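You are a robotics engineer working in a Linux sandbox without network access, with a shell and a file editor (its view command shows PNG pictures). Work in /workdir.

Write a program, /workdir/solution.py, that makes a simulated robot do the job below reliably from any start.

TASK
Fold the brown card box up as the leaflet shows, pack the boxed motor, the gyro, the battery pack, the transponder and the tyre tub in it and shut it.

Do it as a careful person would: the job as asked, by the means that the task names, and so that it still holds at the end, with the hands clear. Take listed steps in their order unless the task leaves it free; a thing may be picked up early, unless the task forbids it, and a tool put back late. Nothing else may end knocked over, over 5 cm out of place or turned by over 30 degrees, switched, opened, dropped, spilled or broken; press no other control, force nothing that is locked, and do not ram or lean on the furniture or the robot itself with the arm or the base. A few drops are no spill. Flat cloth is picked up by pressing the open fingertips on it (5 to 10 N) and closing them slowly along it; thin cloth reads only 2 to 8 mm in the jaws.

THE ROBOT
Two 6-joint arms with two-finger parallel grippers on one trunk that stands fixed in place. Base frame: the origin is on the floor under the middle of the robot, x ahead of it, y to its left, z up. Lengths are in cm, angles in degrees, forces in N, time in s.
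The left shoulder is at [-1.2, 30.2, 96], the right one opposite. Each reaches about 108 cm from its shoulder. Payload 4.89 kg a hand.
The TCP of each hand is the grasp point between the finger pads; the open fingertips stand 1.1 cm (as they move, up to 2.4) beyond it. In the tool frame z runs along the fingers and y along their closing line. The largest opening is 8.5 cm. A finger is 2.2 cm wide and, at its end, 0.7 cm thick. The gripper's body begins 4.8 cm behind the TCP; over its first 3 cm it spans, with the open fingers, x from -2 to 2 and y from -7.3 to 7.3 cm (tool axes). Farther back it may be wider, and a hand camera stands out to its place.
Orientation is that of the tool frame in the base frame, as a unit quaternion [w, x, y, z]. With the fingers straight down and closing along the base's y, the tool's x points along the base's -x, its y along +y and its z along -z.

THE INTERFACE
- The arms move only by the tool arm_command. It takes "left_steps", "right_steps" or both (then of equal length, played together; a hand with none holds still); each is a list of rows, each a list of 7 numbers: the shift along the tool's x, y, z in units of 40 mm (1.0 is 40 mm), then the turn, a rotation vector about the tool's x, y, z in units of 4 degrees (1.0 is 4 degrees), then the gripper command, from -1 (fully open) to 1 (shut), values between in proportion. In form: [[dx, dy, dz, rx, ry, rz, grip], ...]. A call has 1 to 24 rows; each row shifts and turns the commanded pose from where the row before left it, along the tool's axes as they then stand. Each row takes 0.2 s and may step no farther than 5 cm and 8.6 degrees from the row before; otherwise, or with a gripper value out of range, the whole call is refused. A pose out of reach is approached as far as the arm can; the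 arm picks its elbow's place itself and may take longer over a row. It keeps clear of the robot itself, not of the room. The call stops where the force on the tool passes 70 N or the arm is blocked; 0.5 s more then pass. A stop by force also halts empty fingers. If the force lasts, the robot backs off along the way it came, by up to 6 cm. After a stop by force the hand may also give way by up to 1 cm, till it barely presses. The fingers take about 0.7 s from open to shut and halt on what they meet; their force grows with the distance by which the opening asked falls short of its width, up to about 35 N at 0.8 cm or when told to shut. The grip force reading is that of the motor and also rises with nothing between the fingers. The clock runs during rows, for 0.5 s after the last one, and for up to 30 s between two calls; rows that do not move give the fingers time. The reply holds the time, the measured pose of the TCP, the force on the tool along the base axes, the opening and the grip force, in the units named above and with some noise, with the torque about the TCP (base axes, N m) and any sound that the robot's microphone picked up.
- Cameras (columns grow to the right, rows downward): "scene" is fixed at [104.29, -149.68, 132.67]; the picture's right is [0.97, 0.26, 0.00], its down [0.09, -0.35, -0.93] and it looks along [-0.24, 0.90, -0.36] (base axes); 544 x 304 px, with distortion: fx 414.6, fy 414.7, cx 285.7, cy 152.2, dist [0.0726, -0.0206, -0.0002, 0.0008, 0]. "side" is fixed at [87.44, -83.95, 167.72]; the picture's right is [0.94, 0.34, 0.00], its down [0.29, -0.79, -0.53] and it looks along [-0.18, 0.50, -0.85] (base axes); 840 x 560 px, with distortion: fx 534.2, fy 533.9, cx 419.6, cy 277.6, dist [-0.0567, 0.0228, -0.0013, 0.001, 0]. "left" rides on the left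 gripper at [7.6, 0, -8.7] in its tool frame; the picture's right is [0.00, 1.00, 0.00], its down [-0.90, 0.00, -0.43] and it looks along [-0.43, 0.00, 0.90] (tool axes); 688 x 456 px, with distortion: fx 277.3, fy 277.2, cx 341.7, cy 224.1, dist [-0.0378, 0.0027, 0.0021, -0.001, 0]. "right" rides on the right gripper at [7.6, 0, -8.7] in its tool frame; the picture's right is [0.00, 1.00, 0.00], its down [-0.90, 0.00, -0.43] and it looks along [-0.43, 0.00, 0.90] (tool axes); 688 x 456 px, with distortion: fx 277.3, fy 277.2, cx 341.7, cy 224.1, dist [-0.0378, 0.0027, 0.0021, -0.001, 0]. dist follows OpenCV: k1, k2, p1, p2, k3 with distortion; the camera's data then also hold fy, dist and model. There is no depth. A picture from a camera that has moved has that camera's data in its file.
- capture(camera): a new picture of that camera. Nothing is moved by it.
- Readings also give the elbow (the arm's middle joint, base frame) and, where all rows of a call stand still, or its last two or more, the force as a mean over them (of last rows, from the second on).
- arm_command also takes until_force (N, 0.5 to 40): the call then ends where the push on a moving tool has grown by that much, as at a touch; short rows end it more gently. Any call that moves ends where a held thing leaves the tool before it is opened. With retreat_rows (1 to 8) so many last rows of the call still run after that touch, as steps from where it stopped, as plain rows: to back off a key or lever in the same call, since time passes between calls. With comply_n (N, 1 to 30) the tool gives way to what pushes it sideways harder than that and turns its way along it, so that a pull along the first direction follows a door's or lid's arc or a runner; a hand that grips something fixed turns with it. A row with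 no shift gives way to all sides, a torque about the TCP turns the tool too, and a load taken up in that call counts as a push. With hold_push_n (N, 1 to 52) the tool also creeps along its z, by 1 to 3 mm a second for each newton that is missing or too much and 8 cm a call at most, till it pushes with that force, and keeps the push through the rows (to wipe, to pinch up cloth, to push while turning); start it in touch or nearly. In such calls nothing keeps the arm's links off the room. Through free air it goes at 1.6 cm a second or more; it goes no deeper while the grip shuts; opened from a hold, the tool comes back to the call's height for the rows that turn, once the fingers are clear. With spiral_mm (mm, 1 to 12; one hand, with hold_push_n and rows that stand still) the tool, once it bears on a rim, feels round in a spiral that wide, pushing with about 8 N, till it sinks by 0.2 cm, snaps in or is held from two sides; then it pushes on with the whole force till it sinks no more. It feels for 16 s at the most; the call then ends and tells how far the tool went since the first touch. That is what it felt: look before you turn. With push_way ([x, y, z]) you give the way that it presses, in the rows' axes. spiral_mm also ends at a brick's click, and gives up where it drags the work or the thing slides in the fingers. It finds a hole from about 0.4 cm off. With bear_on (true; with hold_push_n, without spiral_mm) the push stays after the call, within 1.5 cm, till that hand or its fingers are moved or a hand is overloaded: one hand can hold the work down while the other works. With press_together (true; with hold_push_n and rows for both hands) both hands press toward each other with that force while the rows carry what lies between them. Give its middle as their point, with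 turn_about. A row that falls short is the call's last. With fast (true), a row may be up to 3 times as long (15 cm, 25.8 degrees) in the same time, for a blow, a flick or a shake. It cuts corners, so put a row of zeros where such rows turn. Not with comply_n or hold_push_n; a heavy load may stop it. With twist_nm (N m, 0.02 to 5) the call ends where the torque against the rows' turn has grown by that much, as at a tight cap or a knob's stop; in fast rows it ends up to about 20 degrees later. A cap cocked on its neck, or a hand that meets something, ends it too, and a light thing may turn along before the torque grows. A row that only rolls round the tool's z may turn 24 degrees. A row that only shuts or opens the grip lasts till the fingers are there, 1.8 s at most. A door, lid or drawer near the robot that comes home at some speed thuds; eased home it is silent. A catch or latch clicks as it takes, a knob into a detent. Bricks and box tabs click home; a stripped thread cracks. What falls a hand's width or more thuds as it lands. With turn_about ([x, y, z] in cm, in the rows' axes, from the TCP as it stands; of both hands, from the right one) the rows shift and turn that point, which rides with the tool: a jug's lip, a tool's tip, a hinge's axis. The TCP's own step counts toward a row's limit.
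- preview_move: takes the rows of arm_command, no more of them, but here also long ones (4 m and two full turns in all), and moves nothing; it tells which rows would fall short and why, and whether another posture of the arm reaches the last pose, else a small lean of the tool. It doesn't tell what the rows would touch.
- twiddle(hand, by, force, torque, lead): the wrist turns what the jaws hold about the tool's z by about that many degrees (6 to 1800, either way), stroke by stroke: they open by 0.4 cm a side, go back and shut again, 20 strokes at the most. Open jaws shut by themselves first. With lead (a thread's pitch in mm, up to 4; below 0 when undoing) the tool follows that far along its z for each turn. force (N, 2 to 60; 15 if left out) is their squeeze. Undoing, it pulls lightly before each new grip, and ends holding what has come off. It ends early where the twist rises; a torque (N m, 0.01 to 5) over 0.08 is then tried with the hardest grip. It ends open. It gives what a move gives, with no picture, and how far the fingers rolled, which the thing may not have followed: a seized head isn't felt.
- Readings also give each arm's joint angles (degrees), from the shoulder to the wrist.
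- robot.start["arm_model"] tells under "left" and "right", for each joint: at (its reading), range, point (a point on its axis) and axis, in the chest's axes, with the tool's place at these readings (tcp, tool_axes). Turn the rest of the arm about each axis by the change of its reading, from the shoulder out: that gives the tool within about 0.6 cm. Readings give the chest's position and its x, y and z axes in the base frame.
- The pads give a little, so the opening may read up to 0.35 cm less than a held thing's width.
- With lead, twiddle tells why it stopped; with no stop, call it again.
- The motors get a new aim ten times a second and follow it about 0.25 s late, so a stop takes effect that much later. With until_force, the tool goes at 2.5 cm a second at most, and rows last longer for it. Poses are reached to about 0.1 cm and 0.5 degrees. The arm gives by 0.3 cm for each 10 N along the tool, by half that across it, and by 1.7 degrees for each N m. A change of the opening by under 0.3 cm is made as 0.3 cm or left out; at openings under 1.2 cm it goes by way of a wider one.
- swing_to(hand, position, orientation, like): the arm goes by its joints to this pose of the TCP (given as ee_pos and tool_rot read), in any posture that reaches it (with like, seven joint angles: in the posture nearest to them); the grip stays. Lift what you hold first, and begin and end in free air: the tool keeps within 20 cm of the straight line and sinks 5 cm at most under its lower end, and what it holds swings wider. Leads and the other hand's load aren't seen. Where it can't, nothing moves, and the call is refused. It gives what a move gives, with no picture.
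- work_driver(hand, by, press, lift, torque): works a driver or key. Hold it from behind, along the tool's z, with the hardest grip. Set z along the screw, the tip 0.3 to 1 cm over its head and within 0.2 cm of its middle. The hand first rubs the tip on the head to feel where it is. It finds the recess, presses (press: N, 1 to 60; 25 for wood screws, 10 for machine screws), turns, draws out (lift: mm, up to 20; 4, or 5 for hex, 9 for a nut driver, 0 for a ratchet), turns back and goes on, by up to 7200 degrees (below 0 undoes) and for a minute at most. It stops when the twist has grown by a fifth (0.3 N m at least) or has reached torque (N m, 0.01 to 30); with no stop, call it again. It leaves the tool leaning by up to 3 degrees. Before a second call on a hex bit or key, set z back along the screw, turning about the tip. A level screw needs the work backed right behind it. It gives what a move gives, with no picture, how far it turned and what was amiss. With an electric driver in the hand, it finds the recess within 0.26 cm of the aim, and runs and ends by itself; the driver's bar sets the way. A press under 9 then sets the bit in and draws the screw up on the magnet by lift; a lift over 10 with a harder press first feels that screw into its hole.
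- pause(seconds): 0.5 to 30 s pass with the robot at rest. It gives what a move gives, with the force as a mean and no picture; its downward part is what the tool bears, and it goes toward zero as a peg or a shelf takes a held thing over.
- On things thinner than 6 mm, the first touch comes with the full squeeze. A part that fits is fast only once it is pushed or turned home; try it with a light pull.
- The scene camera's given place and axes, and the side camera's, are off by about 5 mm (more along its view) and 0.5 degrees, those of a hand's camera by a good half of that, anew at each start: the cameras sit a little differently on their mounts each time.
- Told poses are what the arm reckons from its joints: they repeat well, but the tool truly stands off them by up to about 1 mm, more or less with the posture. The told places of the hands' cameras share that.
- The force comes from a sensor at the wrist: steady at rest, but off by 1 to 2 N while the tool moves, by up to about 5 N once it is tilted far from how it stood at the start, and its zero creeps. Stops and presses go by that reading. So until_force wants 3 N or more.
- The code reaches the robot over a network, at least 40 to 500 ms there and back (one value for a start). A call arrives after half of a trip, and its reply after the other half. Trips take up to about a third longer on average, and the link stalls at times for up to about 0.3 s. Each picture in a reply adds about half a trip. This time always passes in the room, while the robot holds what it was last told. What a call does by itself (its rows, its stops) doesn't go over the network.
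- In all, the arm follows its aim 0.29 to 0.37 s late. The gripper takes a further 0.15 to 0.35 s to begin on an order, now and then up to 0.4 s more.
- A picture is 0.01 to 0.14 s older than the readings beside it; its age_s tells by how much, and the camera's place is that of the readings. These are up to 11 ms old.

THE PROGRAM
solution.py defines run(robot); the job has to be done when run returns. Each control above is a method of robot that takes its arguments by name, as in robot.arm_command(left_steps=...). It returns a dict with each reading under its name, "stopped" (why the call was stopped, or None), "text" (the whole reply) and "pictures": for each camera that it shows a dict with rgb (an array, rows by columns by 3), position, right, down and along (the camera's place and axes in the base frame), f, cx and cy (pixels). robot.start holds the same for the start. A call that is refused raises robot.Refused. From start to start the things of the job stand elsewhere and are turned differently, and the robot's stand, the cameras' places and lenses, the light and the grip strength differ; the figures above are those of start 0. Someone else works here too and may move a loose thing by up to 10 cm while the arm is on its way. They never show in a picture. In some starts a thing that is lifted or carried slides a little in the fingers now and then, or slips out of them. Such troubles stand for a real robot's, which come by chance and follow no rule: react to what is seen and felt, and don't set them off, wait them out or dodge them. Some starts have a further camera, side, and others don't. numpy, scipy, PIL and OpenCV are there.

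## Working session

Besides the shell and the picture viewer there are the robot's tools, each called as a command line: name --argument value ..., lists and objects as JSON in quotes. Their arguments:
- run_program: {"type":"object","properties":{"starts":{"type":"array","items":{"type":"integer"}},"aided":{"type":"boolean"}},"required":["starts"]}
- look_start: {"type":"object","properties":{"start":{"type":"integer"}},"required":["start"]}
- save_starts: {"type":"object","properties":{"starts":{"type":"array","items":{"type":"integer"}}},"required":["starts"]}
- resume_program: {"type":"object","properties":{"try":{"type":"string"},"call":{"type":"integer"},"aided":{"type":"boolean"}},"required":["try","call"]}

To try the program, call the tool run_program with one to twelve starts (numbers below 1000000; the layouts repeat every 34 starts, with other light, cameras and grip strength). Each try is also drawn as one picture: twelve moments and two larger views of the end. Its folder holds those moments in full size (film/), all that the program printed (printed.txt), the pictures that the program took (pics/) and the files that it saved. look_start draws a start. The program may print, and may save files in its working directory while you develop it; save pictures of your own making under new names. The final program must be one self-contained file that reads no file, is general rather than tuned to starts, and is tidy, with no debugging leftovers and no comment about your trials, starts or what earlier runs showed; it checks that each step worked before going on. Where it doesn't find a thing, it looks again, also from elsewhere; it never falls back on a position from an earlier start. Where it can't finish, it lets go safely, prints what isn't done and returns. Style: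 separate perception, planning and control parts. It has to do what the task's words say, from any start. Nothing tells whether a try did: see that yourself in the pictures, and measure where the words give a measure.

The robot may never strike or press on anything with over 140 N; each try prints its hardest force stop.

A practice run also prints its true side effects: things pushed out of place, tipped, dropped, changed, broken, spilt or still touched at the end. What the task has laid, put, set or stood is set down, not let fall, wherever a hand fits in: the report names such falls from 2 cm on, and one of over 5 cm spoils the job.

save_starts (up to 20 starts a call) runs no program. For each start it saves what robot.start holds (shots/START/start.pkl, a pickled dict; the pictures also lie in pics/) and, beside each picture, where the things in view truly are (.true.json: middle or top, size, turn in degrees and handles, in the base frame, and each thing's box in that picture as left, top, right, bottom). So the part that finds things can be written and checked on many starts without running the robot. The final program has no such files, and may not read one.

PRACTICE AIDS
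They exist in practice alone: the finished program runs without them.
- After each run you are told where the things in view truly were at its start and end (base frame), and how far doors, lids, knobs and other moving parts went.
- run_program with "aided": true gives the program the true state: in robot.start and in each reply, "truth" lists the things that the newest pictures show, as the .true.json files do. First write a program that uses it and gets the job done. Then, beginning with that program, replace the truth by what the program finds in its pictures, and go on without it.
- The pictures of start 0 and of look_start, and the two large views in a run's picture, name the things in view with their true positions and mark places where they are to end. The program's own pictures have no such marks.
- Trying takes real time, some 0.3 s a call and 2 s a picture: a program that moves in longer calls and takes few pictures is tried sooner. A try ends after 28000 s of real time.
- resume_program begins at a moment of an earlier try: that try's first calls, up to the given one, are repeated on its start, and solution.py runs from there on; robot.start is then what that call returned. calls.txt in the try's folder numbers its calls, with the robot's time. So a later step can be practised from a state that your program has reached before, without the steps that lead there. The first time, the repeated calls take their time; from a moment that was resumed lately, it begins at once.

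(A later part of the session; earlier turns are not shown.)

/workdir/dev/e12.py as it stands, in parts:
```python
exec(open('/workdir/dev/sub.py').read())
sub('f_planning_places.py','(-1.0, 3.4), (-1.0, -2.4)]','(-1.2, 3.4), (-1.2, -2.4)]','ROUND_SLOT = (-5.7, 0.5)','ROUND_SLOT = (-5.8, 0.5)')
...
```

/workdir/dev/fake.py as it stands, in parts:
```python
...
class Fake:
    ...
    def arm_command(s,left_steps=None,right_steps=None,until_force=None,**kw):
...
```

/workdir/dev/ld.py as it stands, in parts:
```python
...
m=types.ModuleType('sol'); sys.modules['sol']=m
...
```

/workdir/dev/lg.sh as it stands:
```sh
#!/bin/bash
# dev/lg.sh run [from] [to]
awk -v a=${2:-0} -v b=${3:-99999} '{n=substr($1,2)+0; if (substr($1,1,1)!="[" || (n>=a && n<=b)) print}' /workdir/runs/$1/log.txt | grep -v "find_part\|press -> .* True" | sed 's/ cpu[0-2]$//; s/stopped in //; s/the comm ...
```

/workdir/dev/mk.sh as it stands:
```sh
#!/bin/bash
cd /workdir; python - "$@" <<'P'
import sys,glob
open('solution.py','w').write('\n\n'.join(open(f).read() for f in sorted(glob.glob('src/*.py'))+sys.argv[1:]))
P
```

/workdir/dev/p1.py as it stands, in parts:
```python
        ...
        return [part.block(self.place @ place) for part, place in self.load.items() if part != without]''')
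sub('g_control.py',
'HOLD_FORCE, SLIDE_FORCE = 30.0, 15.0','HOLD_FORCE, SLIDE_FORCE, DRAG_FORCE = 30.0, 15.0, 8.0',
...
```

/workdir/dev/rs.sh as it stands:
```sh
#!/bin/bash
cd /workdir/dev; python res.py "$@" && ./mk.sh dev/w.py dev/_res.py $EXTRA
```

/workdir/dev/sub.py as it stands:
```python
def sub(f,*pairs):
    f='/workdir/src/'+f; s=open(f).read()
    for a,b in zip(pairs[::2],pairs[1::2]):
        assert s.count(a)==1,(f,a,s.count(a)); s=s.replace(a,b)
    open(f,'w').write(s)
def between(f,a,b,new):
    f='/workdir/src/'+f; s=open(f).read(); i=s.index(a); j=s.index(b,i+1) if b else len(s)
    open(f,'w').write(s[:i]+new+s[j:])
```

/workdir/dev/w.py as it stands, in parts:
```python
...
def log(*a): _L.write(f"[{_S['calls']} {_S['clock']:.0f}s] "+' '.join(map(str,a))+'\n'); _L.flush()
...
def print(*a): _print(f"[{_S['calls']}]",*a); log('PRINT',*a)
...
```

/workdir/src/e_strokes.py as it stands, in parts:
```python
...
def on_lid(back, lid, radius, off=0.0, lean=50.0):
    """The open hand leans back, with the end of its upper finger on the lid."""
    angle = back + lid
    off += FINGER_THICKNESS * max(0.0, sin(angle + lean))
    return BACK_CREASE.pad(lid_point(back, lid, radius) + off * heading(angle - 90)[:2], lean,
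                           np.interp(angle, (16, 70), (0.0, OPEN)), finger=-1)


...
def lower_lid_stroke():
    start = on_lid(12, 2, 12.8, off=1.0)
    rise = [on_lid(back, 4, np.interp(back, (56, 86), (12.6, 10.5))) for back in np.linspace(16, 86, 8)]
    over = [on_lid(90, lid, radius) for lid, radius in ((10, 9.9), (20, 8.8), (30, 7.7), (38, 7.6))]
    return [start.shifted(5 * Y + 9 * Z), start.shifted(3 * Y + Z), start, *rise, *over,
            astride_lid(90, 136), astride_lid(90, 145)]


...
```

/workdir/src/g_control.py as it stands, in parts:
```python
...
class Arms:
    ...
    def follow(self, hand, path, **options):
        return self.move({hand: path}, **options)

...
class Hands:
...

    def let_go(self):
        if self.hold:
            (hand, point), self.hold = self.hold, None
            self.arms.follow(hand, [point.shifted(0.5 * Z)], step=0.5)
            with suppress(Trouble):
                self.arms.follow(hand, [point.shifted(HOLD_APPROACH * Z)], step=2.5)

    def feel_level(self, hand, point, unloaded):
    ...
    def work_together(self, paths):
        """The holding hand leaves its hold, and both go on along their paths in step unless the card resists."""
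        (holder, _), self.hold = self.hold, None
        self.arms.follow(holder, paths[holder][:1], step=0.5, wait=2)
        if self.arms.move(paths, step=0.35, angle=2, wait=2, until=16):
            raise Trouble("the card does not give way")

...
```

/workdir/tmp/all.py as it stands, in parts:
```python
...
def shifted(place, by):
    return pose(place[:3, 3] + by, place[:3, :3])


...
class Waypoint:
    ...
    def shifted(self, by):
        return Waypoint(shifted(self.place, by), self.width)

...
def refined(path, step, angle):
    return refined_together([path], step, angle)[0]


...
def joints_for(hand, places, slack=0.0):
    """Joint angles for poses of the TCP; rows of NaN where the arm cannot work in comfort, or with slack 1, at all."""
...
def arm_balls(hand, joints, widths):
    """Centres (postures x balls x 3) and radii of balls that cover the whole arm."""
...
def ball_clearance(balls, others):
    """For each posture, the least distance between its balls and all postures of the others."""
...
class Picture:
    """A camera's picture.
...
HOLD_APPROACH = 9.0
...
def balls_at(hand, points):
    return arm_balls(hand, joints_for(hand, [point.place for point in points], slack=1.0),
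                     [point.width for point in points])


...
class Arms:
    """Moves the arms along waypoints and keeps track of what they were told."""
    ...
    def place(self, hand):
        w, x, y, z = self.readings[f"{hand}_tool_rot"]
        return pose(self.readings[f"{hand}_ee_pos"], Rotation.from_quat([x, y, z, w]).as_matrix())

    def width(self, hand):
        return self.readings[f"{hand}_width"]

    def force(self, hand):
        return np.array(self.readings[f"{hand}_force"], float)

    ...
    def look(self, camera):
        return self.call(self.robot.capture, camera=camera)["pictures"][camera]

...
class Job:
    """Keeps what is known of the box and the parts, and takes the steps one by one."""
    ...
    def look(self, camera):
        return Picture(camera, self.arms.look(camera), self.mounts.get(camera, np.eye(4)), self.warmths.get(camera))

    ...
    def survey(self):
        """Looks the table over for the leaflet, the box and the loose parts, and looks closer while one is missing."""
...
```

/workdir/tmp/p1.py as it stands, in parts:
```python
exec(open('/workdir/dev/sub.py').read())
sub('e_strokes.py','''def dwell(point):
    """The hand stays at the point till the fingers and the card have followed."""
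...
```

```bash
cd /workdir; python - <<'P'
exec(open('/workdir/dev/sub.py').read())
sub('e_strokes.py','start = on_lid(12, 2, 12.8, off=1.0)','start = on_lid(8, 0, 12.8, off=0.6)','start.shifted(3 * Y + Z)','start.shifted(3 * Y + 0.5 * Z)')
P
W=220 dev/lg.sh 070_start45 600 660 | grep -v check_place; sed -n '620,627p' runs/070_start45/calls.txt; sed -n 1,140p src/f_planning_places.py
```

```text
[604 1732s] take_up -> right rolled False hold [ 0.   -8.53  7.71] lean 25
[611 1754s] fold_state -> {back: 14} n1 truth {lid flap: 49, lid: -1, left lid wing: 95, right lid wing: 96, left back ear: 93, back wall: 12, left side: 90, right back ear: 92, wall top: 85}
[611 1754s] fold_state -> {back: 12} n1 truth {lid flap: 49, lid: -1, left lid wing: 95, right lid wing: 96, left back ear: 93, back wall: 12, left side: 90, right back ear: 92, wall top: 85}
[611 1754s] check_fold -> boxerr [-0.03 -0.16] -0.4
[611 1754s] take_up ======== shut the box
[621 1778s] take_up -> right rolled False hold [ 0.   -8.53  7.71] lean 25
[625 1792s] STOP row 3 (left hand): the force on the tool passed its limit at 70 N (the readings are from after the stop); {left: ([ 5., -2.,  1.])}
[625 1792s] PRINT Mishap: row 3 (left hand): the force on the tool passed its limit at 70 N (the readings are from after the stop); the commanded pose is now the measured one.
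[630 1807s] fold_state -> {back: 54, lid: 16, flap: 55} n1 truth {lid flap: 42, left lid wing: 95, lid: 26, right lid wing: 96, left back ear: 93, left side: 90, wall top: 87, back wall: 46, left front ear: 90}
[630 1807s] fold_state -> {back: 50, lid: 18, flap: 55} n1 truth {lid flap: 42, left lid wing: 95, lid: 26, right lid wing: 96, left back ear: 93, left side: 90, wall top: 87, back wall: 46, left front ear: 90}
[633 1818s] fold_state -> {back: 44, lid: 30, flap: 55} n2 truth {right lid wing: 95, lid flap: 47, lid: 26, right back ear: 92, left lid wing: 95, back wall: 47, right side: 90, left back ear: 93, right front ear: 90}
[633 1818s] fold_state -> {back: 44, lid: 30, flap: 55} n2 truth {right lid wing: 95, lid flap: 47, lid: 26, right back ear: 92, left lid wing: 95, back wall: 47, right side: 90, left back ear: 93, right front ear: 90}
[637 1831s] fold_state -> {back: 46, lid: 26, flap: 55} n3 truth {left lid wing: 95, left back ear: 93, left side: 90, lid: 26, lid flap: 47, back wall: 47, left front ear: 90, right lid wing: 95, wall top: 87}
[637 1831s] fold_state -> {back: 46, lid: 22, flap: 55} n3 truth {left lid wing: 95, left back ear: 93, left side: 90, lid: 26, lid flap: 47, back wall: 47, left front ear: 90, right lid wing: 95, wall top: 87}
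[637 1831s] check_fold TROUBLE the card has not stayed as it should on trying to shut the box
[639 1838s] extra views {lid flap: 47, left lid wing: 95, lid: 26, wall top: 87, left side: 90, left back ear: 93, right lid wing: 95, left front ear: 90, inner wall: 92}
[639 1838s] PRINT Mishap: the card has not stayed as it should on trying to shut the box.
[643 1847s] survey -> boxerr [-0.06 -0.17] 0.3 at (48.0,16.2,121) 
[643 1847s] take_up ======== shut the box
[653 1870s] take_up -> right rolled False hold [ 0.   -8.53  7.71] lean 25
620 1776.1 s arm_command
621 1777.7 s arm_command
622 1783.6 s arm_command
623 1789.3 s arm_command
624 1790.7 s arm_command
625 1792.1 s arm_command
626 1794.4 s arm_command
627 1796.7 s arm_command
# ======================================================================================
# Planning: where the box and the parts go
# ======================================================================================

PART_REACH = 3.0
DRAG_LENGTH = 5.0
SLOTS = [(4.1, 3.4), (4.1, -2.4), (-1.2, 3.4), (-1.2, -2.4)]
ROUND_SLOT = (-5.8, 0.5)
STOWAGE = ((-8.3, -5.6), (8.3, 6.9))


def clear_of_fixtures(room, box, places):
    """For each place, how far the card would keep from the leaflet and the wall."""
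    rim = box.at(np.eye(4)).rim()[::2]
    return block_clearance((rim @ np.swapaxes(places[:, :3, :3], 1, 2) + places[:, None, :3, 3], 0.0), room.fixtures())


def lies_safely(room, places):
    """For each place, whether the box's floor and lid would lie well on the table."""
    return np.min([room.inside(places[:, :3] @ (0, y, 0, 1)) for y in (-WALL_Y, LID_Y, (LID_Y + FLAP_Y) / 2)], 0) > 4.0


def ease_of(room, places, path):
    """For each place of the box, how much room and joint travel the better hand has left along the path."""
    keys = path[::max(1, len(path) // 9)] + path[-1:]
    best = np.full(len(places), -np.inf)
    for hand, rolled in itertools.product(HANDS, (False, True)):
        poses = places[:, None] @ np.array([point.place for point in placed(keys, np.eye(4), rolled)])
        joints = joints_for(hand, poses.reshape(-1, 4, 4)).reshape(len(places), len(keys), 6)
        fine = np.flatnonzero(np.isfinite(joints).all((1, 2)) & (np.ptp(joints[..., 5], axis=1) < 200) & (best < 5))
        if len(fine):
            balls = arm_balls(hand, joints[fine].reshape(-1, 6), np.tile([point.width for point in keys], len(fine)))
            travel = np.minimum(joints[fine] - JOINT_LOW, JOINT_HIGH - joints[fine]).min((1, 2))
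            best[fine] = np.maximum(best[fine], np.minimum(room.clearance(balls).reshape(len(fine), -1).min(1), travel / 4))
    return best


def plan_steps(room, box, steps, hitches):
    """The space that the hands take for all the steps, or None if one of them cannot be done here.

    hitches counts how often each step could not be done at other places; the likeliest to fail are tried first.
    """
    boxes = dict(zip(steps, itertools.accumulate(steps, lambda before, step: before.folded(step.result), initial=box)))
    taken = []
    for step in sorted(steps, key=lambda step: -hitches[step]):
        team = plan_step(room, boxes[step], step)
        if team is None:
            hitches[step] += 1
            return None
        taken.append(team.balls)
    return joined(*taken)


def plan_place(room, box, steps):
    """A place for the box with room for the steps, not far from where it is, and the space that they take; or None."""
    facing = bearing(box.place[:3, 0]) - bearing(room.table[:3, 0])
    grid = np.array(list(itertools.product(np.arange(14.0, 84, 2), np.arange(6.0, 28, 1.5), facing + np.arange(-65, 66, 5))))
    places = np.array([box.place, *(moved_on_table(room.table, change) for change in grid)])
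    costs = np.r_[-1.0, (np.linalg.norm(places[1:, :3, 3] - box.place[:3, 3], axis=1) + np.abs(grid[:, 2] - facing) / 2) / 25]
    places, costs = (column[lies_safely(room, places)] for column in (places, costs))
    ease = np.minimum(clear_of_fixtures(room, box, places), 5.0)
    for path in [step.path for step in steps[::-1]] + (list(tuck_strokes(WALL_LEANS[0])) if SHUTTING in steps else []):
        places, costs, ease = (column[ease > LEAST_ROOM + 0.4] for column in (places, costs, ease))
        ease = np.minimum(ease, ease_of(room, places, path))
    tried, hitches = [], Counter()
    for place in (places[index] for index in np.argsort(costs - ease) if ease[index] > LEAST_ROOM + 0.4):
        if len(tried) < 50 and all(not is_near(place, earlier, 3, 7) for earlier in tried):
            tried.append(place)
            taken = plan_steps(room, box.at(place), steps, hitches)
            if taken:
                return place, taken
    return None


def finger_turn(start, end):
    """Card that is slid by pressing on it lags behind the fingers, so they turn farther than it should."""
    return np.clip(2.2 * turn_between(start, end)[2], -50, 50)


def plan_route(room, box, goal):
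    """Places along which the box slides to the goal, drawn away from the leaflet on the way if need be.

    Card that is slid by pressing on it turns only while it moves, so it goes to and fro if the way is short.
    """
    along, back = room.table[:3, :2].T
    missing = abs(finger_turn(box.place, goal)) / 1.5 - gap(box.place, goal)[0]
    strokes = 0 if box.is_locked else int(max(0.0, missing) / 10 + 0.8)
    shares = np.linspace(0, 1, 4 * max(strokes, 2) + 1)
    sway = np.copysign(3.0, (goal - box.place)[:3, 3] @ along) * sin(360 * strokes * shares)
    routes = [np.array([shifted(blend(box.place, goal, share), aside * along - detour * sin(180 * share ** 0.6) * back)
                        for share, aside in zip(shares, sway)]) for detour in (0, 3, 6)]
    return max(routes, key=lambda route: min(clear_of_fixtures(room, box, route[1:]).min(), 1.0)
               - 9 * (not lies_safely(room, route[1:]).all()))


def slide_paths(box, route):
    """Paths of a hand that takes the box along the route: by its front wall, or else by pressing on its floor."""
    if box.is_locked:
        grip = FRONT_CREASE.pad((0.15, 2.8), 0, 1.0).opened(3.0)
        return [[(grip.rolled() if rolled else grip).moved(place) for place in route] for rolled in (False, True)]
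    angles = np.linspace(-0.5, 0.5, len(route)) * finger_turn(route[0], route[-1])
    return [[fingertip_at(place[:3, 3] + CARD * Z, -Z, turn(Z, start + angle) @ box.place[:3, 0], OPEN)
             for place, angle in zip(route, angles)] for start in range(0, 360, 180 if box.folds else 45)]


def plan_slide(room, box, route):
    """The sweep of the hand that slides the box, from above its start to above its end, or None."""
    sweeps = [sweep_of(room, hand, [path[0].shifted(HOLD_APPROACH * Z), *path, path[-1].shifted(HOLD_APPROACH * Z)])
              for path in slide_paths(box, route) for hand in HANDS]
    return max((sweep for sweep in sweeps if sweep and sweep.room > LEAST_ROOM), key=lambda sweep: sweep.room, default=None)


def card_balls(box, places):
    """Balls that cover the card at these places."""
    dots = box.at(np.eye(4)).dots()
    return np.array([carry(place, dots) for place in places]), np.full(len(dots), 1.5)


def room_around(points, taken):
    """How far a part at each of the points would keep from the space taken."""
    points, (centres, radii) = np.reshape(points, (-1, 1, 3)) + Z, joined(taken)
    low = centres[0, :, 2] - radii < points[..., 2].max() + 8
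    return ball_clearance((points, np.array([PART_REACH])), (centres[:, low], radii[low]))


def parking_places(room, start, near, taken, others):
    """Free places on the table, with their costs, not far from the point near; a hand can take a part there from above."""
    spots = carry(room.table, list(itertools.product(np.arange(5.0, 96, 2), np.arange(5.0, 46, 2), [0])))
    free = np.minimum(room_around(spots, taken), block_clearance((spots[:, None], PART_REACH), room.fixtures()))
    for place in others:
        free = np.minimum(free, np.linalg.norm(spots - place[:3, 3], axis=1) - 2 * PART_REACH)
    upright = np.array([pose(spot) for spot in spots])
    ease = np.min([ease_of(room, upright, [fingertip_at(up * Z, -Z, closing, 5.0) for up in (0.5, 9)]) for closing in (X, Y)], 0)
    costs = np.linalg.norm(spots - near, axis=1) / 25 - np.minimum(free, 5.0) - 0.3 * np.minimum(ease, 3.0)
    picked = []
    for index in np.argsort(costs):
        if free[index] > 1.5 and ease[index] > LEAST_ROOM and len(picked) < 12 and all(
                np.linalg.norm(spots[index] - spots[earlier]) > 4 for earlier in picked):
            picked.append(index)
    return [(costs[index] + abs(angle) / 200, pose(spots[index], turn(Z, angle) @ start[:3, :3]))
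```

```bash
cd /workdir/dev; (python pq.py loose,packed > ../tmp/pq.out 2>&1 &) ; cat ../src/f_planning.py
```

```text
# ======================================================================================
# Planning: which hand does what, and how it gets there
# ======================================================================================

ENOUGH_ROOM = 2.5
LEAST_ROOM = 0.6
HOLD_APPROACH = 9.0
ARM_GAP = 1.0


@dataclass
class Sweep:
    """A path of one arm with the space that it takes."""
    hand: str
    path: list
    balls: tuple
    room: float


def sweep_of(room, hand, path, step=2.5, angle=12.0, slack=0.0):
    """The sweep of a path, or None if the arm cannot follow it."""
    fine = refined(path, step, angle)
    joints = joints_for(hand, [point.place for point in fine], slack)
    if np.isnan(joints).any() or (len(fine) > 1 and np.abs(np.diff(joints, axis=0)).max() > 60):
        return None
    balls = arm_balls(hand, joints, [point.width for point in fine])
    return Sweep(hand, path, balls, room.clearance(balls).min())


def is_clear(room, hand, path, blocks, slack=0.0):
    """Whether the arm can follow the path close by the blocks."""
    sweep = sweep_of(room, hand, path, 2.0, slack=slack)
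    return bool(sweep) and sweep.room > LEAST_ROOM * (1 - slack) and block_clearance(sweep.balls, blocks).min() > -0.3 - slack


def balls_at(hand, points):
    return arm_balls(hand, joints_for(hand, [point.place for point in points], slack=1.0),
                     [point.width for point in points])


def joined(*groups):
    """Several groups of balls as one posture."""
    return (np.concatenate([centres.reshape(-1, 3) for centres, _ in groups])[None],
            np.concatenate([np.tile(radii, len(centres)) for centres, radii in groups]))


def thinned(balls, spacing=2.0):
    """The postures that differ from the last kept one by more than spacing."""
    centres, radii = balls
    kept = [centres[0]]
    for posture in centres[1:]:
        if all(np.abs(posture - earlier).max() > spacing for earlier in kept):
            kept.append(posture)
    return np.array(kept), radii + spacing / 4


def standing_on(point, lean, way, roll):
    """Shut fingers that lean toward way and stand with their lowest edge over a point of a level face."""
    along = -Z * cos(lean) - heading(way) * sin(lean)
    corner = (FINGER_THICKNESS if roll % 180 else PAD_HALF_WIDTH) * sin(lean)
    return fingertip_at(point + corner * Z, along, turn(along, roll) @ heading(way + 90), 0.0)


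def flat_holds(spots):
    """Shut fingers that stand on the spots of a flat panel and lean every way, with their costs."""
    leans = [(0, way) for way in (0, 45)] + list(itertools.product((18, 32, 45), range(0, 360, 30)))
    for spot, (lean, way), roll in itertools.product(spots, leans, (0, 90, 180, 270)):
        yield (lean / (56 if roll % 180 else 90) + 0.04 * np.hypot(*(spot - np.mean(spots, 0))),
               standing_on(np.array([*spot, CARD]), lean, way, roll))


def wall_holds():
    """Shut fingers that bear on the top of the front wall, with their costs."""
    for rank, lean in enumerate(WALL_LEANS):
        yield from ((0.3 * rank, point) for point in (on_front_wall(lean), on_front_wall(lean).rolled()))


@cache
def holds_on(panel):
    """The costs and the poses of all holds on a panel."""
    costs, points = zip(*(flat_holds(HOLD_SPOTS[panel]) if panel in HOLD_SPOTS else wall_holds()))
    return np.array(costs), np.array([point.place for point in points])


def hold_room(room, hand, places, blocks, work):
    """The clearance of each holding pose, on the card and above it, from all that is about."""
    least = np.full(len(places), -np.inf)
    raised = places.copy()
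    raised[:, 2, 3] += HOLD_APPROACH
    low, high = joints_for(hand, places), joints_for(hand, raised)
    fine = np.flatnonzero(np.abs(low - high).max(1) < 40)
    if len(fine):
        balls = arm_balls(hand, low[fine], 0.0)
        least[fine] = np.minimum.reduce([room.clearance(balls), room.clearance(arm_balls(hand, high[fine], 0.0)),
                                         block_clearance(balls, blocks) + 1.0])
        fine = fine[least[fine] > LEAST_ROOM]
    if len(fine):
        finish = (work.balls[0][-1:], work.balls[1])
        least[fine] = np.minimum.reduce([least[fine], ball_clearance(arm_balls(hand, low[fine], 0.0), thinned(work.balls)),
                                         ball_clearance(arm_balls(hand, high[fine], 0.0), finish)])
    return least


def placed(path, place, rolled=False):
    return [(point.rolled() if rolled else point).moved(place) for point in path]


@dataclass
class Teamwork:
    """The hand that works a step, which way round it does, and where the other holds; all in the box's frame.

    together holds the paths, by hand, on which both go on afterwards, if any; balls are the space that they take.
    """
    hand: str
    rolled: bool
    hold: Waypoint
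    balls: tuple
    together: dict = None


def plan_fold(room, box, step):
    """Shares a fold out between the hands, or None."""
    works = [(sweep_of(room, hand, placed(step.path, box.place, rolled)), rolled) for hand in HANDS for rolled in (False, True)]
    works = sorted((pair for pair in works if pair[0] and pair[0].room > LEAST_ROOM), key=lambda pair: -pair[0].room)
    blocks = [block for folds in step.passes for block in box.folded(folds).blocks(without=(step.held,))]
    costs, places = holds_on(step.held)
    best = (-np.inf, None)
    on_table = room.inside((box.place @ places)[:, :3] @ (0, 0, tip_length(0.0), 1)) > 2.4
    for work, rolled in works:
        least = hold_room(room, other(work.hand), box.place @ places, blocks, work)
        scores = np.where(on_table & (least > LEAST_ROOM), 2 * np.minimum(least, min(work.room, ENOUGH_ROOM)) - costs, -np.inf)
        if scores.max() > best[0]:
            hold = Waypoint(places[scores.argmax()], 0.0)
            taken = joined(work.balls, balls_at(other(work.hand), [hold.moved(box.place)]))
            best = (scores.max(), Teamwork(work.hand, rolled, hold, taken))
    return best[1]


def plan_shutting(room, box):
    """Shares the shutting out between the hands, or None."""
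    best = (LEAST_ROOM, None)
    for rank, lean in enumerate(WALL_LEANS):
        lid_path, flap_path = tuck_strokes(lean)
        hold = on_front_wall(lean)
        lid_path, flap_path = refined_together([[SHUTTING.path[0], *SHUTTING.path, *lid_path],
                                                [hold.shifted(HOLD_APPROACH * Z), *[hold] * len(SHUTTING.path), *flap_path]], 3, 12)
        for hand, rolled, turned in itertools.product(HANDS, (False, True), (False, True)):
            first = sweep_of(room, hand, placed(lid_path, box.place, rolled), 9, 30)
            second = first and sweep_of(room, other(hand), placed(flap_path, box.place, turned), 9, 30)
            if second:
                apart = min(ball_clearance((one[None], first.balls[1]), (two[None], second.balls[1]))[0]
                            for one, two in zip(first.balls[0], second.balls[0]))
                score = min(first.room, second.room, apart, ENOUGH_ROOM) - 0.3 * rank
                if score > best[0]:
                    paths = [placed(path, np.eye(4), way) for path, way in zip(tuck_strokes(lean), (rolled, turned))]
                    best = (score, Teamwork(hand, rolled, hold.rolled() if turned else hold, joined(first.balls, second.balls),
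                                            dict(zip((hand, other(hand)), paths))))
    return best[1]


def plan_step(room, box, step):
    return plan_shutting(room, box) if step is SHUTTING else plan_fold(room, box, step)


def joint_leg(first, last):
    return np.linspace(first, last, 2 + int((np.abs(last - first) * (1, 1, 1, 0.5, 0.5, 0.3)).max() / 1.5))


def search_route(ends, is_free):
    """Postures that lead from one end to the other by free legs, found by growing a tree from each; or None."""
    random, trees = np.random.default_rng(0), [[[end]] for end in ends]
    for attempt in range(900):
        near, far = trees[::-1] if attempt % 2 else trees
        branch = near[int(len(near) * random.random() ** 2)]
        stride = random.choice((6, 14, 30)) * ((0, -0.3, 0, 0, 0, 0) + random.normal(size=6) * (1, 0.7, 0.7, 1, 0.7, 1))
        stop = np.clip(branch[-1] + stride, JOINT_LOW + 3, JOINT_HIGH - 8)
        if is_free(stop, stop) and is_free(branch[-1], stop):
            near.append([*branch, stop])
            meeting = min(far, key=lambda candidate: np.abs(candidate[-1] - stop).max())
            if is_free(stop, meeting[-1]):
                stops = [*branch, stop, *meeting[::-1]][::-1 if attempt % 2 else 1]
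                route = [0]
                while route[-1] < len(stops) - 1:
                    route.append(next(index for index in range(len(stops) - 1, 0, -1)
                                      if index == route[-1] + 1 or is_free(stops[route[-1]], stops[index])))
                return [stops[index] for index in route]
    return None


def plan_travel(room, hand, start, goal, blocks, other_balls=None):
    """A path through free air from one waypoint to another, or None."""
    ends = joints_for(hand, [start.place, goal.place], slack=1.0)
    if np.isnan(ends).any():
        return None
    blocks = [*blocks, room.slab()]

    def free_room(joints):
        least = np.inf
        for width in {start.width, goal.width}:
            balls = arm_balls(hand, joints, width)
            least = np.minimum(least, np.minimum(room.clearance(balls), block_clearance(balls, blocks)))
            if other_balls:
                least = np.minimum(least, ball_clearance(balls, other_balls) - ARM_GAP)
        return least

    at_ends = free_room(ends) - 0.15

    def is_free(*stops):
        if np.isnan(stops).any():
            return False
        joints = np.concatenate([joint_leg(first, last) for first, last in zip(stops, stops[1:])])
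        needed = np.minimum(ENOUGH_ROOM, (at_ends + 0.04 * np.abs(joints[:, None] - ends).max(2)).min(1))
        return np.isfinite(joints_for(hand, arm_chain(hand, joints)[-1], slack=1.0)).all() and (free_room(joints) >= needed).all()

    tops = [joints_for(hand, [shifted(point.place, rise * Z) for point in (start, goal)]) for rise in (6, 12, 20, 30)]
    routes = ([ends[0], *between, ends[1]] for between in [[], *(top[part] for top in tops for part in ([0], [1], [0, 1]))])
    route = next((route for route in routes if is_free(*route)), None) or search_route(ends, is_free)
    if route is None:
        return None
    path = [start]
    for place in arm_chain(hand, np.concatenate([joint_leg(*leg) for leg in zip(route, route[1:])]))[-1][:-1]:
        if not is_near(path[-1].place, place, 2.4, 4.5):
            path.append(Waypoint(place, goal.width))
    return path[1:] + [goal]


def rest_places(room, hand, start, work):
    """Poses for a hand that is not needed, clear of the other's work, the best first."""
    bends = ((-25, 120), (-15, 105), (0, 90), (-25, 105), (-20, 90), (-15, 80))
    joints = np.array([(swivel, lift, elbow, lift + elbow, 90, 0)
                       for swivel in range(-70, 60, 10) for lift, elbow in bends], float)
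    balls, places = arm_balls(hand, joints, OPEN), arm_chain(hand, joints)[-1]
    least = np.minimum(3 * room.clearance(balls), ball_clearance(balls, thinned(work, 4.0)) - ARM_GAP)
    order = np.argsort(np.linalg.norm(places[:, :3, 3] - start.place[:3, 3], axis=1) / 8 - np.minimum(least, 15))
    return [Waypoint(places[index], start.width) for index in order if least[index] > ENOUGH_ROOM][:6]


def view_places(room, hand, start, target, distance, blocks, wide=None, unlike=()):
    """Poses from which the hand's camera sees the target past its fingers, with their costs, the best first.

    wide is the direction that the long side of the picture should have, if any; unlike holds poses to keep away from.
    """
    leans = [(0, 0), *itertools.product((15, 30, 45, 58), range(0, 360, 30))]
    places, costs = [], []
    for (lean, way), roll in itertools.product(leans, range(0, 360, 30)):
        sight = -Z * cos(lean) - heading(way) * sin(lean)
        rotation = frame(sight, heading(roll)) @ turn(Y, CLEAR_SIGHT)
        places.append(pose(target - distance * sight - rotation @ CAMERA_PLACE, rotation))
        costs.append(lean / 20 + (0 if wide is None else 4 * (1 - np.dot(wide, rotation[:, 1]) ** 2)))
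    joints = joints_for(hand, places, slack=-0.5)
    fine = np.flatnonzero(np.isfinite(joints[:, 0]))
    if not len(fine):
        return []
    balls = arm_balls(hand, joints[fine], OPEN)
    fine = fine[np.minimum(room.clearance(balls), block_clearance(balls, blocks)) > 2 * ENOUGH_ROOM]
    views = [(costs[index] + gap(start.place, places[index])[1] / 150
              + sum(max(0.0, 100 - gap(place, places[index])[1]) / 25
                    + 15 * max(0.0, place[:3, 2] @ places[index][:3, 2] - cos(45)) for place in unlike),
              Waypoint(places[index], start.width)) for index in fine]
    return sorted(views, key=lambda view: view[0])


def sight_balls(view, target):
    """Balls that cover what a camera at this pose needs free to see the target."""
    eye = carry(view.place, CAMERA_PLACE)
    return np.linspace(eye, target, 6)[None], np.linspace(4, 14, 6)
```

```bash
cd /workdir; cat > dev/e16.py <<'E'
def run(robot):
    a=Arms(robot); h='left'; R=a.place(h)[:3,:3]
    print('start',a.force(h),a.force('right'),a.place(h)[:3,3],a.width(h))
    p=Picture('left',a.look('left')); a.look('right')
    for i in range(12):
        d=R.T@(0.15*Z)/4
        r=robot.arm_command(left_steps=[[*map(float,d),0,0,0,1]]); a.readings.update(r)
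        print(i,a.force(h),a.force('right'),a.place(h)[:3,3],a.width(h),r['stopped'])
        if i==0: print(r['text'][:1500])
E
dev/mk.sh dev/e16.py; grep -rn -i "hardest" runs/070_start45/*.txt | head -3; ls runs/070_start45; cat tmp/pq.out
```

```text
calls.txt
film
film.png
log.txt
pics
printed.txt
solution.py
truth.jsonl
```

resume_program --try "070_start45" --call 624 --aided false

```text
start 45: the program ran to its end; ended at 1805 s after 14 calls; force stops 1, the hardest at 70 N; side effects: parcel lid is still touched; picture: runs/076_start45/film.png
truly, at the start (base frame, cm): brown card box middle [72.3, 32.9, 74.1], turned 104.0 degrees; boxed motor middle [102.1, 21.6, 75.2], turned 38.0 degrees; brown card box inside top [72.2, 32.9, 74.3], turned 104.0 degrees; gyro middle [102.4, 51.8, 75.0], turned 118.0 degrees; battery pack middle [100.2, 41.8, 75.2], turned -46.0 degrees; transponder middle [34.1, 39.9, 75.0], turned -54.0 degrees; tyre tub middle [34.9, 23.9, 75.1], turned 136.0 degrees; brown card box right lid wing middle [50.5, 39.0, 74.1], turned to 0.0 degrees (shut 90.0, open 0.0); brown card box right back ear middle [59.7, 42.4, 74.1], turned to 0.0 degrees (shut 90.0, open 0.0); card box leaflet middle [70.0, 57.0, 88.5], turned 0.0 degrees; brown card box lid middle [53.5, 28.2, 74.1], turned to 0.0 degrees (shut 90.0, open 0.0); brown card box left lid wing middle [55.8, 17.4, 74.1], turned to 0.0 degrees (shut 90.0, open 0.0); brown card box lid flap middle [44.7, 26.1, 74.1], turned to 0.0 degrees (shut 90.0, open 0.0); brown card box back wall middle [62.6, 30.5, 74.1], turned to -0.0 degrees (shut 90.0, open 0.0); brown card box left back ear middle [65.6, 18.7, 74.1], turned to 0.0 degrees (shut 90.0, open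 0.0); brown card box right side middle [69.4, 44.8, 74.1], turned to 0.0 degrees (shut 90.0, open 0.0)
truly, at the end (base frame, cm): brown card box middle [67.6, 29.9, 74.1], turned 124.0 degrees; boxed motor middle [67.1, 34.5, 75.5], turned 34.0 degrees; brown card box inside top [67.4, 29.8, 74.3], turned 124.0 degrees; gyro middle [70.1, 30.2, 75.3], turned 35.0 degrees; battery pack middle [65.0, 27.5, 75.5], turned 36.0 degrees; transponder middle [62.3, 31.3, 75.3], turned -145.0 degrees; tyre tub middle [70.3, 24.7, 75.4], turned 140.0 degrees; brown card box wall top middle [73.4, 33.9, 79.3], turned to 86.8 degrees (shut 90.0, open 0.0); brown card box lid middle [66.0, 28.8, 83.5], turned to 51.2 degrees (shut 90.0, open 0.0); brown card box lid flap middle [72.2, 33.0, 87.3], turned to 50.6 degrees (shut 90.0, open 0.0); brown card box back wall middle [61.5, 25.7, 76.7], turned to 90.6 degrees (shut 90.0, open 0.0); brown card box front wall middle [73.7, 34.1, 76.7], turned to 89.4 degrees (shut 90.0, open 0.0); brown card box inner wall middle [73.1, 33.7, 76.8], turned to 92.4 degrees (shut 90.0, open 0.0); brown card box left back ear middle [65.7, 20.4, 76.7], turned to 93.0 degrees (shut 90.0, open 0.0); brown card box right back ear middle [58.0, 31.6, 76.7], turned to 92.3 degrees (shut 90.0, open 0.0); brown card box right front ear middle [69.7, 39.4, 76.7], turned to 89.6 degrees (shut 90.0, open 0.0)
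truly, parts that move: brown card box right lid wing turns from 90 (shut) to 0 (open) degrees: 0 at the start, 0 to 142.5 on the way, 95.5 at the end; brown card box right back ear turns from 90 (shut) to 0 (open) degrees: 0 at the start, -33 to 163.1 on the way, 92.3 at the end; brown card box lid turns from 90 (shut) to 0 (open) degrees: 0 at the start, -0.6 to 51.5 on the way, 51.2 at the end; brown card box left lid wing turns from 90 (shut) to 0 (open) degrees: 0 at the start, -0.5 to 140.2 on the way, 95.1 at the end; brown card box lid flap turns from 90 (shut) to 0 (open) degrees: 0 at the start, 0 to 93.1 on the way, 50.6 at the end; brown card box back wall turns from 90 (shut) to 0 (open) degrees: -0 at the start, -0.2 to 90.6 on the way, 90.6 at the end; brown card box left back ear turns from 90 (shut) to 0 (open) degrees: 0 at the start, -40.8 to 164.6 on the way, 93 at the end; brown card box right side turns from 90 (shut) to 0 (open) degrees: 0 at the start, 0 to 129.7 on the way, 90.4 at the end
start [ 7.4  2.4 14.8] [-1.3 -1.3  0.5] [74.35 34.55 81.54] 0.0
0 [ 5.7  2.4 13.6] [-1.6 -1.2  0.2] [74.35 34.54 81.54] 0.0 None
clock: 1792.9
left_ee_pos: [74.35, 34.54, 81.54]
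left_tool_rot: [0.063, 0.934, 0.287, -0.204]
left_force: [5.7, 2.4, 13.6]
left_torque: [0.12, 0.55, -0.18]
left_width: 0.0
left_grasp_force: 31.5
left_joint angles: [-8.7, 47.3, 0.0, 69.2, 94.0, 79.7, -156.7]
left_elbow: [37.0, 46.0, 124.81]
right_ee_pos: [62.93, 26.58, 81.77]
right_tool_rot: [-0.313, 0.827, -0.436, 0.165]
right_force: [-1.6, -1.2, 0.2]
right_torque: [0.16, -0.13, 0.04]
right_width: 8.52
right_grasp_force: 0.1
right_joint angles: [43.3, 57.0, 0.0, 74.3, 172.3, 95.9, -83.3]
right_elbow: [31.49, -17.1, 119.2]
left joints allow a turn about the tool's z of: [10.0, -330.0]
chest position: [-0.03, -0.01, 95.99]
chest axes: [[1.0, 0.0, 0.0004], [0.0, 1.0, 0.0001], [-0.0004, -0.0001, 1.0]]
1 [6.9 2.6 9.1] [-1.3 -1.3  0.2] [74.35 34.54 81.54] 0.0 None
2 [7.6 2.2 6.8] [-1.  -1.1  0. ] [74.34 34.53 81.55] 0.0 None
3 [ 3.1 -0.8 -0.2] [-0.4 -1.4  1. ] [74.32 34.5  81.62] 0.0 stopped in row 1 (left hand): the force on the tool passed its limit at 70 N (the readings are from after the stop); the commanded pose is now the measured one
4 [ 3.2 -1.1 -1.2] [-0.2 -1.6  0.6] [74.23 34.56 81.74] 0.0 None
5 [ 3.  -0.9 -1.6] [-0.7 -1.7  0.8] [74.33 34.49 81.94] 0.0 None
6 [ 3.2 -0.8 -1.7] [-0.5 -1.5  1.1] [74.31 34.48 82.04] 0.0 None
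7 [ 3.4 -1.3 -1.7] [-0.7 -1.5  0.8] [74.32 34.49 82.27] 0.0 None
8 [ 3.4 -1.2 -1.9] [-0.2 -1.7  1. ] [74.31 34.47 82.36] 0.0 None
9 [ 3.1 -1.1 -2. ] [-0.1 -1.5  0.7] [74.31 34.49 82.47] 0.0 None
10 [ 3.1 -1.  -1.9] [-0.2 -1.3  0.9] [74.29 34.48 82.7 ] 0.0 None
11 [ 3.4 -1.5 -2.1] [-0.1 -1.4  1. ] [74.3  34.47 82.79] 0.0 None
```

```bash
cd /workdir/dev; cat > jj.py <<'E'
from ld import *
def B(h,j,w=8.5): return arm_balls(h,np.array([j],float),w)
names=[f'g{i}' for i in range(20)]+['w2']*3+['w1']*3+['fore']*6+['elbow']*4+['upper']*5+['sh']*2
def near(a,b,skip=None):
    d=np.linalg.norm(a[0][0][:,None]-b[0][0],axis=-1)-a[1][:,None]-b[1]
    if skip is not None: d[skip]=99
    for k in np.argsort(d,axis=None)[:4]:
        i,j=np.unravel_index(k,d.shape); print(i,names[i],j,names[j],round(d[i,j],1),a[0][0][i],b[0][0][j])
l,r=[59.8, 51.3, 59.1, 121.3, 126.2, -64.5],[6.0, -0.1, 99.6, 95.5, 94.5, -24.5]
print(len(B('left',l)[1]),len(names)); near(B('left',l,0),B('right',r))
l=[49.9, -15.5, 132.6, 50.7, 131.0, 30.1]; a=B('left',l); print(a[0][0][[0,12,16,17,18,19,20,23,26,32,35]]); 
n=len(names); sk=np.ones((n,n),bool); sk[:20,26:]=False; near(a,a,sk)
E
python jj.py; grep -n "TXT.*short" ../runs/06[68]_*/log.txt | cut -c1-200; W=200 ./lg.sh 070_start23 305 320 | grep -v fold_state; cat ../tmp/pq.out; pgrep -f pq.py
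```

```text
43 43
23 w1 4 g4 0.5 [ 43.33 -17.16 108.91] [ 48.64 -20.25 111.08]
23 w1 2 g2 1.1 [ 43.33 -17.16 108.91] [ 48.91 -21.13 108.93]
23 w1 8 g8 1.6 [ 43.33 -17.16 108.91] [ 48.61 -19.77 113.4 ]
23 w1 0 g0 2.0 [ 43.33 -17.16 108.91] [ 48.99 -21.64 106.96]
[[ 18.25  36.3  105.85]
 [ 14.25  24.43 106.09]
 [ 13.32   8.73 111.08]
 [ 17.42  24.46 102.82]
 [ 10.58  25.93 109.47]
 [  8.46  27.95 111.13]
 [ 10.31  16.16 121.39]
 [ 23.07  25.61 119.1 ]
 [ 18.01  27.73 121.6 ]
 [ -1.32  50.69 136.95]
 [-15.62  38.64 136.95]]
1 g1 41 sh 0.7 [11.55 34.63 99.33] [ 6. 42. 96.]
3 g3 41 sh 1.9 [11.15 32.65 99.66] [ 6. 42. 96.]
5 g5 41 sh 3.3 [10.47 30.42 99.77] [ 6. 42. 96.]
9 g9 41 sh 5.6 [ 10.1   28.13 100.25] [ 6. 42. 96.]
../runs/066_start7/log.txt:294:[539 1406s] TXT right hand out of reach, approached as far as the arm can: row 7 (row 7: joint 3 at its end (1 is at the shoulder); short by 0.9 cm and 0.0 degrees)
../runs/068_start11/log.txt:25:[17 79s] TXT left hand out of reach, approached as far as the arm can: row 7 (row 7: the arm would meet the other arm; short by 1.1 cm and 1.0 degrees)
../runs/068_start20/log.txt:242:[468 1264s] TXT right hand out of reach, approached as far as the arm can: row 11 (row 11: the arm would meet the other arm; short by 1.8 cm and 0.0 degrees)
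../runs/068_start20/log.txt:245:[469 1265s] TXT left hand out of reach, approached as far as the arm can: row 1 (row 1: the arm would meet the other arm; short by 0.9 cm and 0.0 degrees)
../runs/068_start26/log.txt:416:[718 1831s] TXT right hand out of reach, approached as far as the arm can: row 19 (row 19: the arm would meet the robot's body; short by 3.4 cm and 5.0 degrees)
[310 835s] lift_edge TROUBLE the edge slipped off the finger
[310 835s] PRINT Mishap: the edge slipped off the finger.
[318 856s] check_fold TROUBLE the card has not stayed as it should on trying to fold the left wing up
[318 856s] PRINT Mishap: the card has not stayed as it should on trying to fold the left wing up.
[319 859s] TXT right hand out of reach, approached as far as the arm can: row 6 (row 6: the arm would meet the other arm; short by 1.8 cm and 4.0 degrees) [59.8, 51.3, 0.0, 59.1, 121.3, 126.2, -64.5] 
[319 859s] survey TROUBLE a pose was out of reach
[319 859s] PRINT Mishap: a pose was out of reach.
```

```bash
cd /workdir; python - <<'P'
exec(open('/workdir/dev/sub.py').read())
sub('g_control.py','''            self.arms.follow(hand, [point.shifted(0.5 * Z)], step=0.5)
            with suppress(Trouble):
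                self.arms.follow(hand, [point.shifted(HOLD_APPROACH * Z)], step=2.5)
''','''            self.ease_off(hand, point.shifted(0.5 * Z))
            with suppress(Trouble):
                self.arms.follow(hand, [point.shifted(HOLD_APPROACH * Z)], step=2.5)
''','''    def let_go(self):
''','''    def ease_off(self, hand, point):
        """Lifts a pressing hand to the point; the jerk of a finger that comes unstuck may stop it once."""
        try:
            self.arms.follow(hand, [point], step=0.5, wait=2)
        except Trouble:
            self.arms.follow(hand, [point], step=0.5, wait=2)

    def let_go(self):
''','self.arms.follow(holder, paths[holder][:1], step=0.5, wait=2)','self.ease_off(holder, paths[holder][0])')
P
cat > dev/e17.py <<'E'
_pt=plan_travel
def plan_travel(room,hand,start,goal,blocks,other_balls=None):
    p=_pt(room,hand,start,goal,blocks,other_balls)
    if p and other_balls: log('travel',hand,start.width,goal.width,joints_for(hand,[start.place,goal.place],1.),ball_clearance(balls_at(hand,refined([start,*p],4.5,8)),other_balls))
    return p
def _da(s):
    log(s.arms.readings['left_joint angles'],s.arms.readings['right_joint angles']); s.survey(); raise SystemExit
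Job.do_all=_da
E
EXTRA=dev/e17.py dev/rs.sh 070_start23 318 8; sleep 240; cat tmp/pq.out; pgrep -f pq.py
```

```text
(no output)
```

```bash
cd /workdir/dev; python pqr.py false;  cp ../tmp/m.png ../tmp/m1.png; python pqr.py "table near" > /dev/null; python - <<'P'
import cv2,numpy as np
cv2.imwrite('/workdir/tmp/m.png',np.vstack([cv2.imread('/workdir/tmp/m1.png'),cv2.imread('/workdir/tmp/m.png')]))
P
```

```text
table near: boxe 74/74 e0.42 a5; gyro 100/106 e0.48 a8; batt 119/129 e0.62 a9; tran 81/81 e0.35 a5; tyre 113/113 e0.34 a0; 
table far: boxe 102/111 e0.50 a5; gyro 108/117 e0.71 a13; batt 99/110 e0.60 a9; tran 121/122 e0.47 a5; tyre 174/174 e0.44 a0; 
in box near: boxe 146/149 e0.38 a4; gyro 141/153 e0.49 a3; batt 133/139 e0.34 a3; tran 150/155 e0.44 a3; tyre 43/45 e0.37 a0; 
in box far: boxe 53/53 e0.38 a2; gyro 57/62 e0.47 a3; batt 40/40 e0.42 a3; tran 68/72 e0.40 a3; tyre 1/1 e0.28 a0; 
false Counter({('gyro', 'loose'): 3, ('transponder', 'packed'): 2, ('battery pack', 'loose'): 1, ('battery pack', 'loose', 'packed'): 1})
```

View /workdir/tmp/m.png

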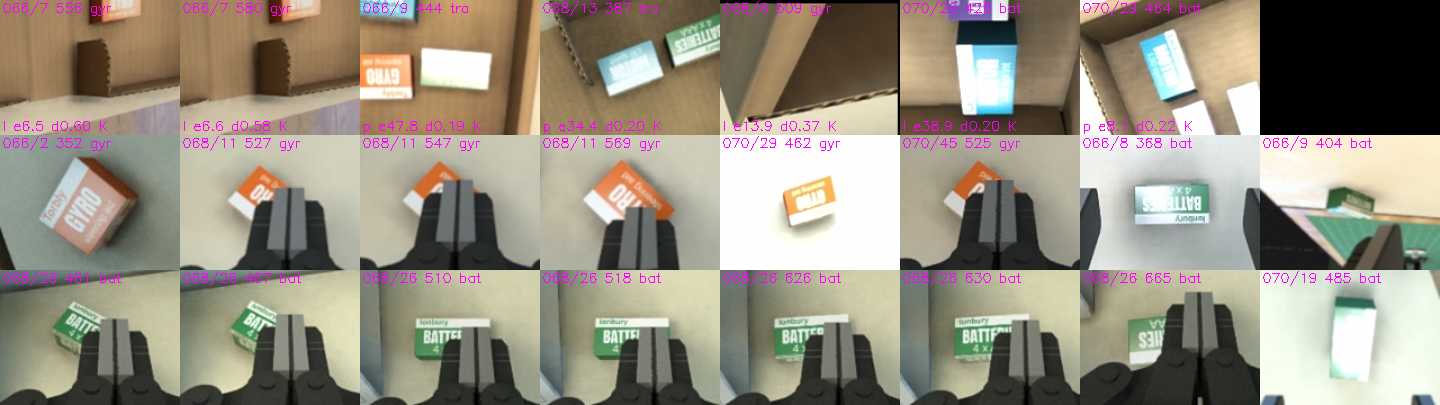

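resume_program --try "070_start23" --call 318 --aided true

```text
start 23: the program ran to its end; ended at 858 s after 1 calls; force stops 0; side effects: none; picture: runs/077_start23/film.png
truly, at the start (base frame, cm): brown card box middle [80.0, -28.9, 74.1], turned 55.0 degrees; boxed motor middle [95.0, -54.6, 75.2], turned -79.0 degrees; brown card box inside top [79.9, -28.8, 74.3], turned 55.0 degrees; gyro middle [88.6, -50.0, 75.0], turned -109.0 degrees; battery pack middle [106.2, -46.5, 75.2], turned -64.0 degrees; transponder middle [64.7, 18.0, 75.0], turned -111.0 degrees; tyre tub middle [62.2, 2.6, 75.1], turned 20.0 degrees; brown card box left back ear middle [64.9, -33.1, 74.1], turned to 0.0 degrees (shut 90.0, open 0.0); brown card box left side middle [73.0, -38.8, 74.1], turned to 0.0 degrees (shut 90.0, open 0.0); brown card box left lid wing middle [57.5, -26.6, 74.1], turned to 0.0 degrees (shut 90.0, open 0.0); brown card box right lid wing middle [70.3, -8.4, 74.1], turned to 0.0 degrees (shut 90.0, open 0.0); brown card box lid flap middle [56.8, -12.5, 74.1], turned to 0.0 degrees (shut 90.0, open 0.0); card box leaflet middle [93.4, -5.6, 88.5], turned -45.0 degrees; brown card box left front ear middle [81.1, -44.6, 74.1], turned to -0.0 degrees (shut 90.0, open 0.0); brown card box back wall middle [71.9, -23.1, 74.1], turned to -0.0 degrees (shut 90.0, open 0.0); brown card box right back ear middle [78.9, -13.2, 74.1], turned to 0.0 degrees (shut 90.0, open 0.0)
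truly, at the end (base frame, cm): brown card box middle [74.3, -28.5, 74.2], turned 55.0 degrees; boxed motor middle [95.0, -54.6, 75.2], turned -79.0 degrees; brown card box inside top [74.2, -28.4, 74.3], turned 55.0 degrees; gyro middle [88.6, -50.0, 75.0], turned -109.0 degrees; battery pack middle [106.2, -46.5, 75.2], turned -64.0 degrees; transponder middle [64.7, 18.0, 75.0], turned -111.0 degrees; tyre tub middle [62.2, 2.6, 75.1], turned 20.0 degrees; brown card box left lid wing middle [51.8, -26.1, 74.5], turned to 10.8 degrees (shut 90.0, open 0.0); brown card box left back ear middle [64.6, -30.0, 76.7], turned to 89.9 degrees (shut 90.0, open 0.0); brown card box lid middle [58.5, -17.3, 74.1], turned to 0.0 degrees (shut 90.0, open 0.0); brown card box lid flap middle [51.1, -12.1, 74.2], turned to 0.1 degrees (shut 90.0, open 0.0); brown card box back wall middle [66.2, -22.8, 74.2], turned to -0.1 degrees (shut 90.0, open 0.0); brown card box left side middle [68.7, -36.4, 76.7], turned to 89.6 degrees (shut 90.0, open 0.0); brown card box right back ear middle [72.7, -19.0, 76.7], turned to 94.2 degrees (shut 90.0, open 0.0); brown card box right lid wing middle [64.7, -8.0, 74.2], turned to 0.3 degrees (shut 90.0, open 0.0); brown card box left front ear middle [76.2, -38.1, 76.7], turned to 89.6 degrees (shut 90.0, open 0.0)
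truly, parts that move: brown card box left back ear turns from 90 (shut) to 0 (open) degrees: 0 at the start, -38.6 to 161.7 on the way, 89.9 at the end; brown card box left side turns from 90 (shut) to 0 (open) degrees: 0 at the start, 0 to 146.8 on the way, 89.6 at the end; brown card box left lid wing turns from 90 (shut) to 0 (open) degrees: 0 at the start, 0 to 10.8 on the way, 10.8 at the end; brown card box right lid wing turns from 90 (shut) to 0 (open) degrees: 0 at the start, 0 to 0.3 on the way, 0.3 at the end; brown card box lid flap turns from 90 (shut) to 0 (open) degrees: 0 at the start, 0 to 0.1 on the way, 0.1 at the end; brown card box left front ear turns from 90 (shut) to 0 (open) degrees: -0 at the start, -38.6 to 165.3 on the way, 89.6 at the end; brown card box back wall turns from 90 (shut) to 0 (open) degrees: -0 at the start, -0.1 to 0.5 on the way, -0.1 at the end; brown card box right back ear turns from 90 (shut) to 0 (open) degrees: 0 at the start, -31.8 to 166.5 on the way, 94.2 at the end
[319] Stopped: a pose was out of reach. Not done: fold the left wing up; fold the right wing up; fold the flap up; pack the boxed motor; pack the gyro; pack the battery pack; pack the transponder; pack the tyre tub; raise the lid; shut the box.
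```

```bash
cd /workdir; W=400 dev/lg.sh 077_start23
```

```text
[318 0s] [59.8, 51.4, 0.0, 59.0, 121.2, 126.2, -64.5] [11.6, 23.1, 0.0, 80.6, 96.0, 98.6, -47.7]
[318 0s] travel right 8.5 8.5 [[ 11.66  23.04  80.59  96.05  98.63 -47.7 ]
 [  0.   -25.   120.    95.    90.     0.  ]] [ 8.9   8.36  6.25  4.24  2.42  0.88 -0.26 -0.79 -0.61 -1.83 -2.62 -4.64]
[319 858s] TXT right hand out of reach, approached as far as the arm can: row 6 (row 6: the arm would meet the other arm; short by 1.8 cm and 4.0 degrees) [59.8, 51.3, 0.0, 59.1, 121.3, 126.2, -64.5] [6.1, -0.1, 0.0, 99.6, 95.5, 94.5, -24.4]
[319 858s] survey TROUBLE a pose was out of reach
[319 858s] PRINT Stopped: a pose was out of reach. Not done: fold the left wing up; fold the right wing up; fold the flap up; pack the boxed motor; pack the gyro; pack the battery pack; pack the transponder; pack the tyre tub; raise the lid; shut the box.
[319 858s] END cpu 0.906723031
```

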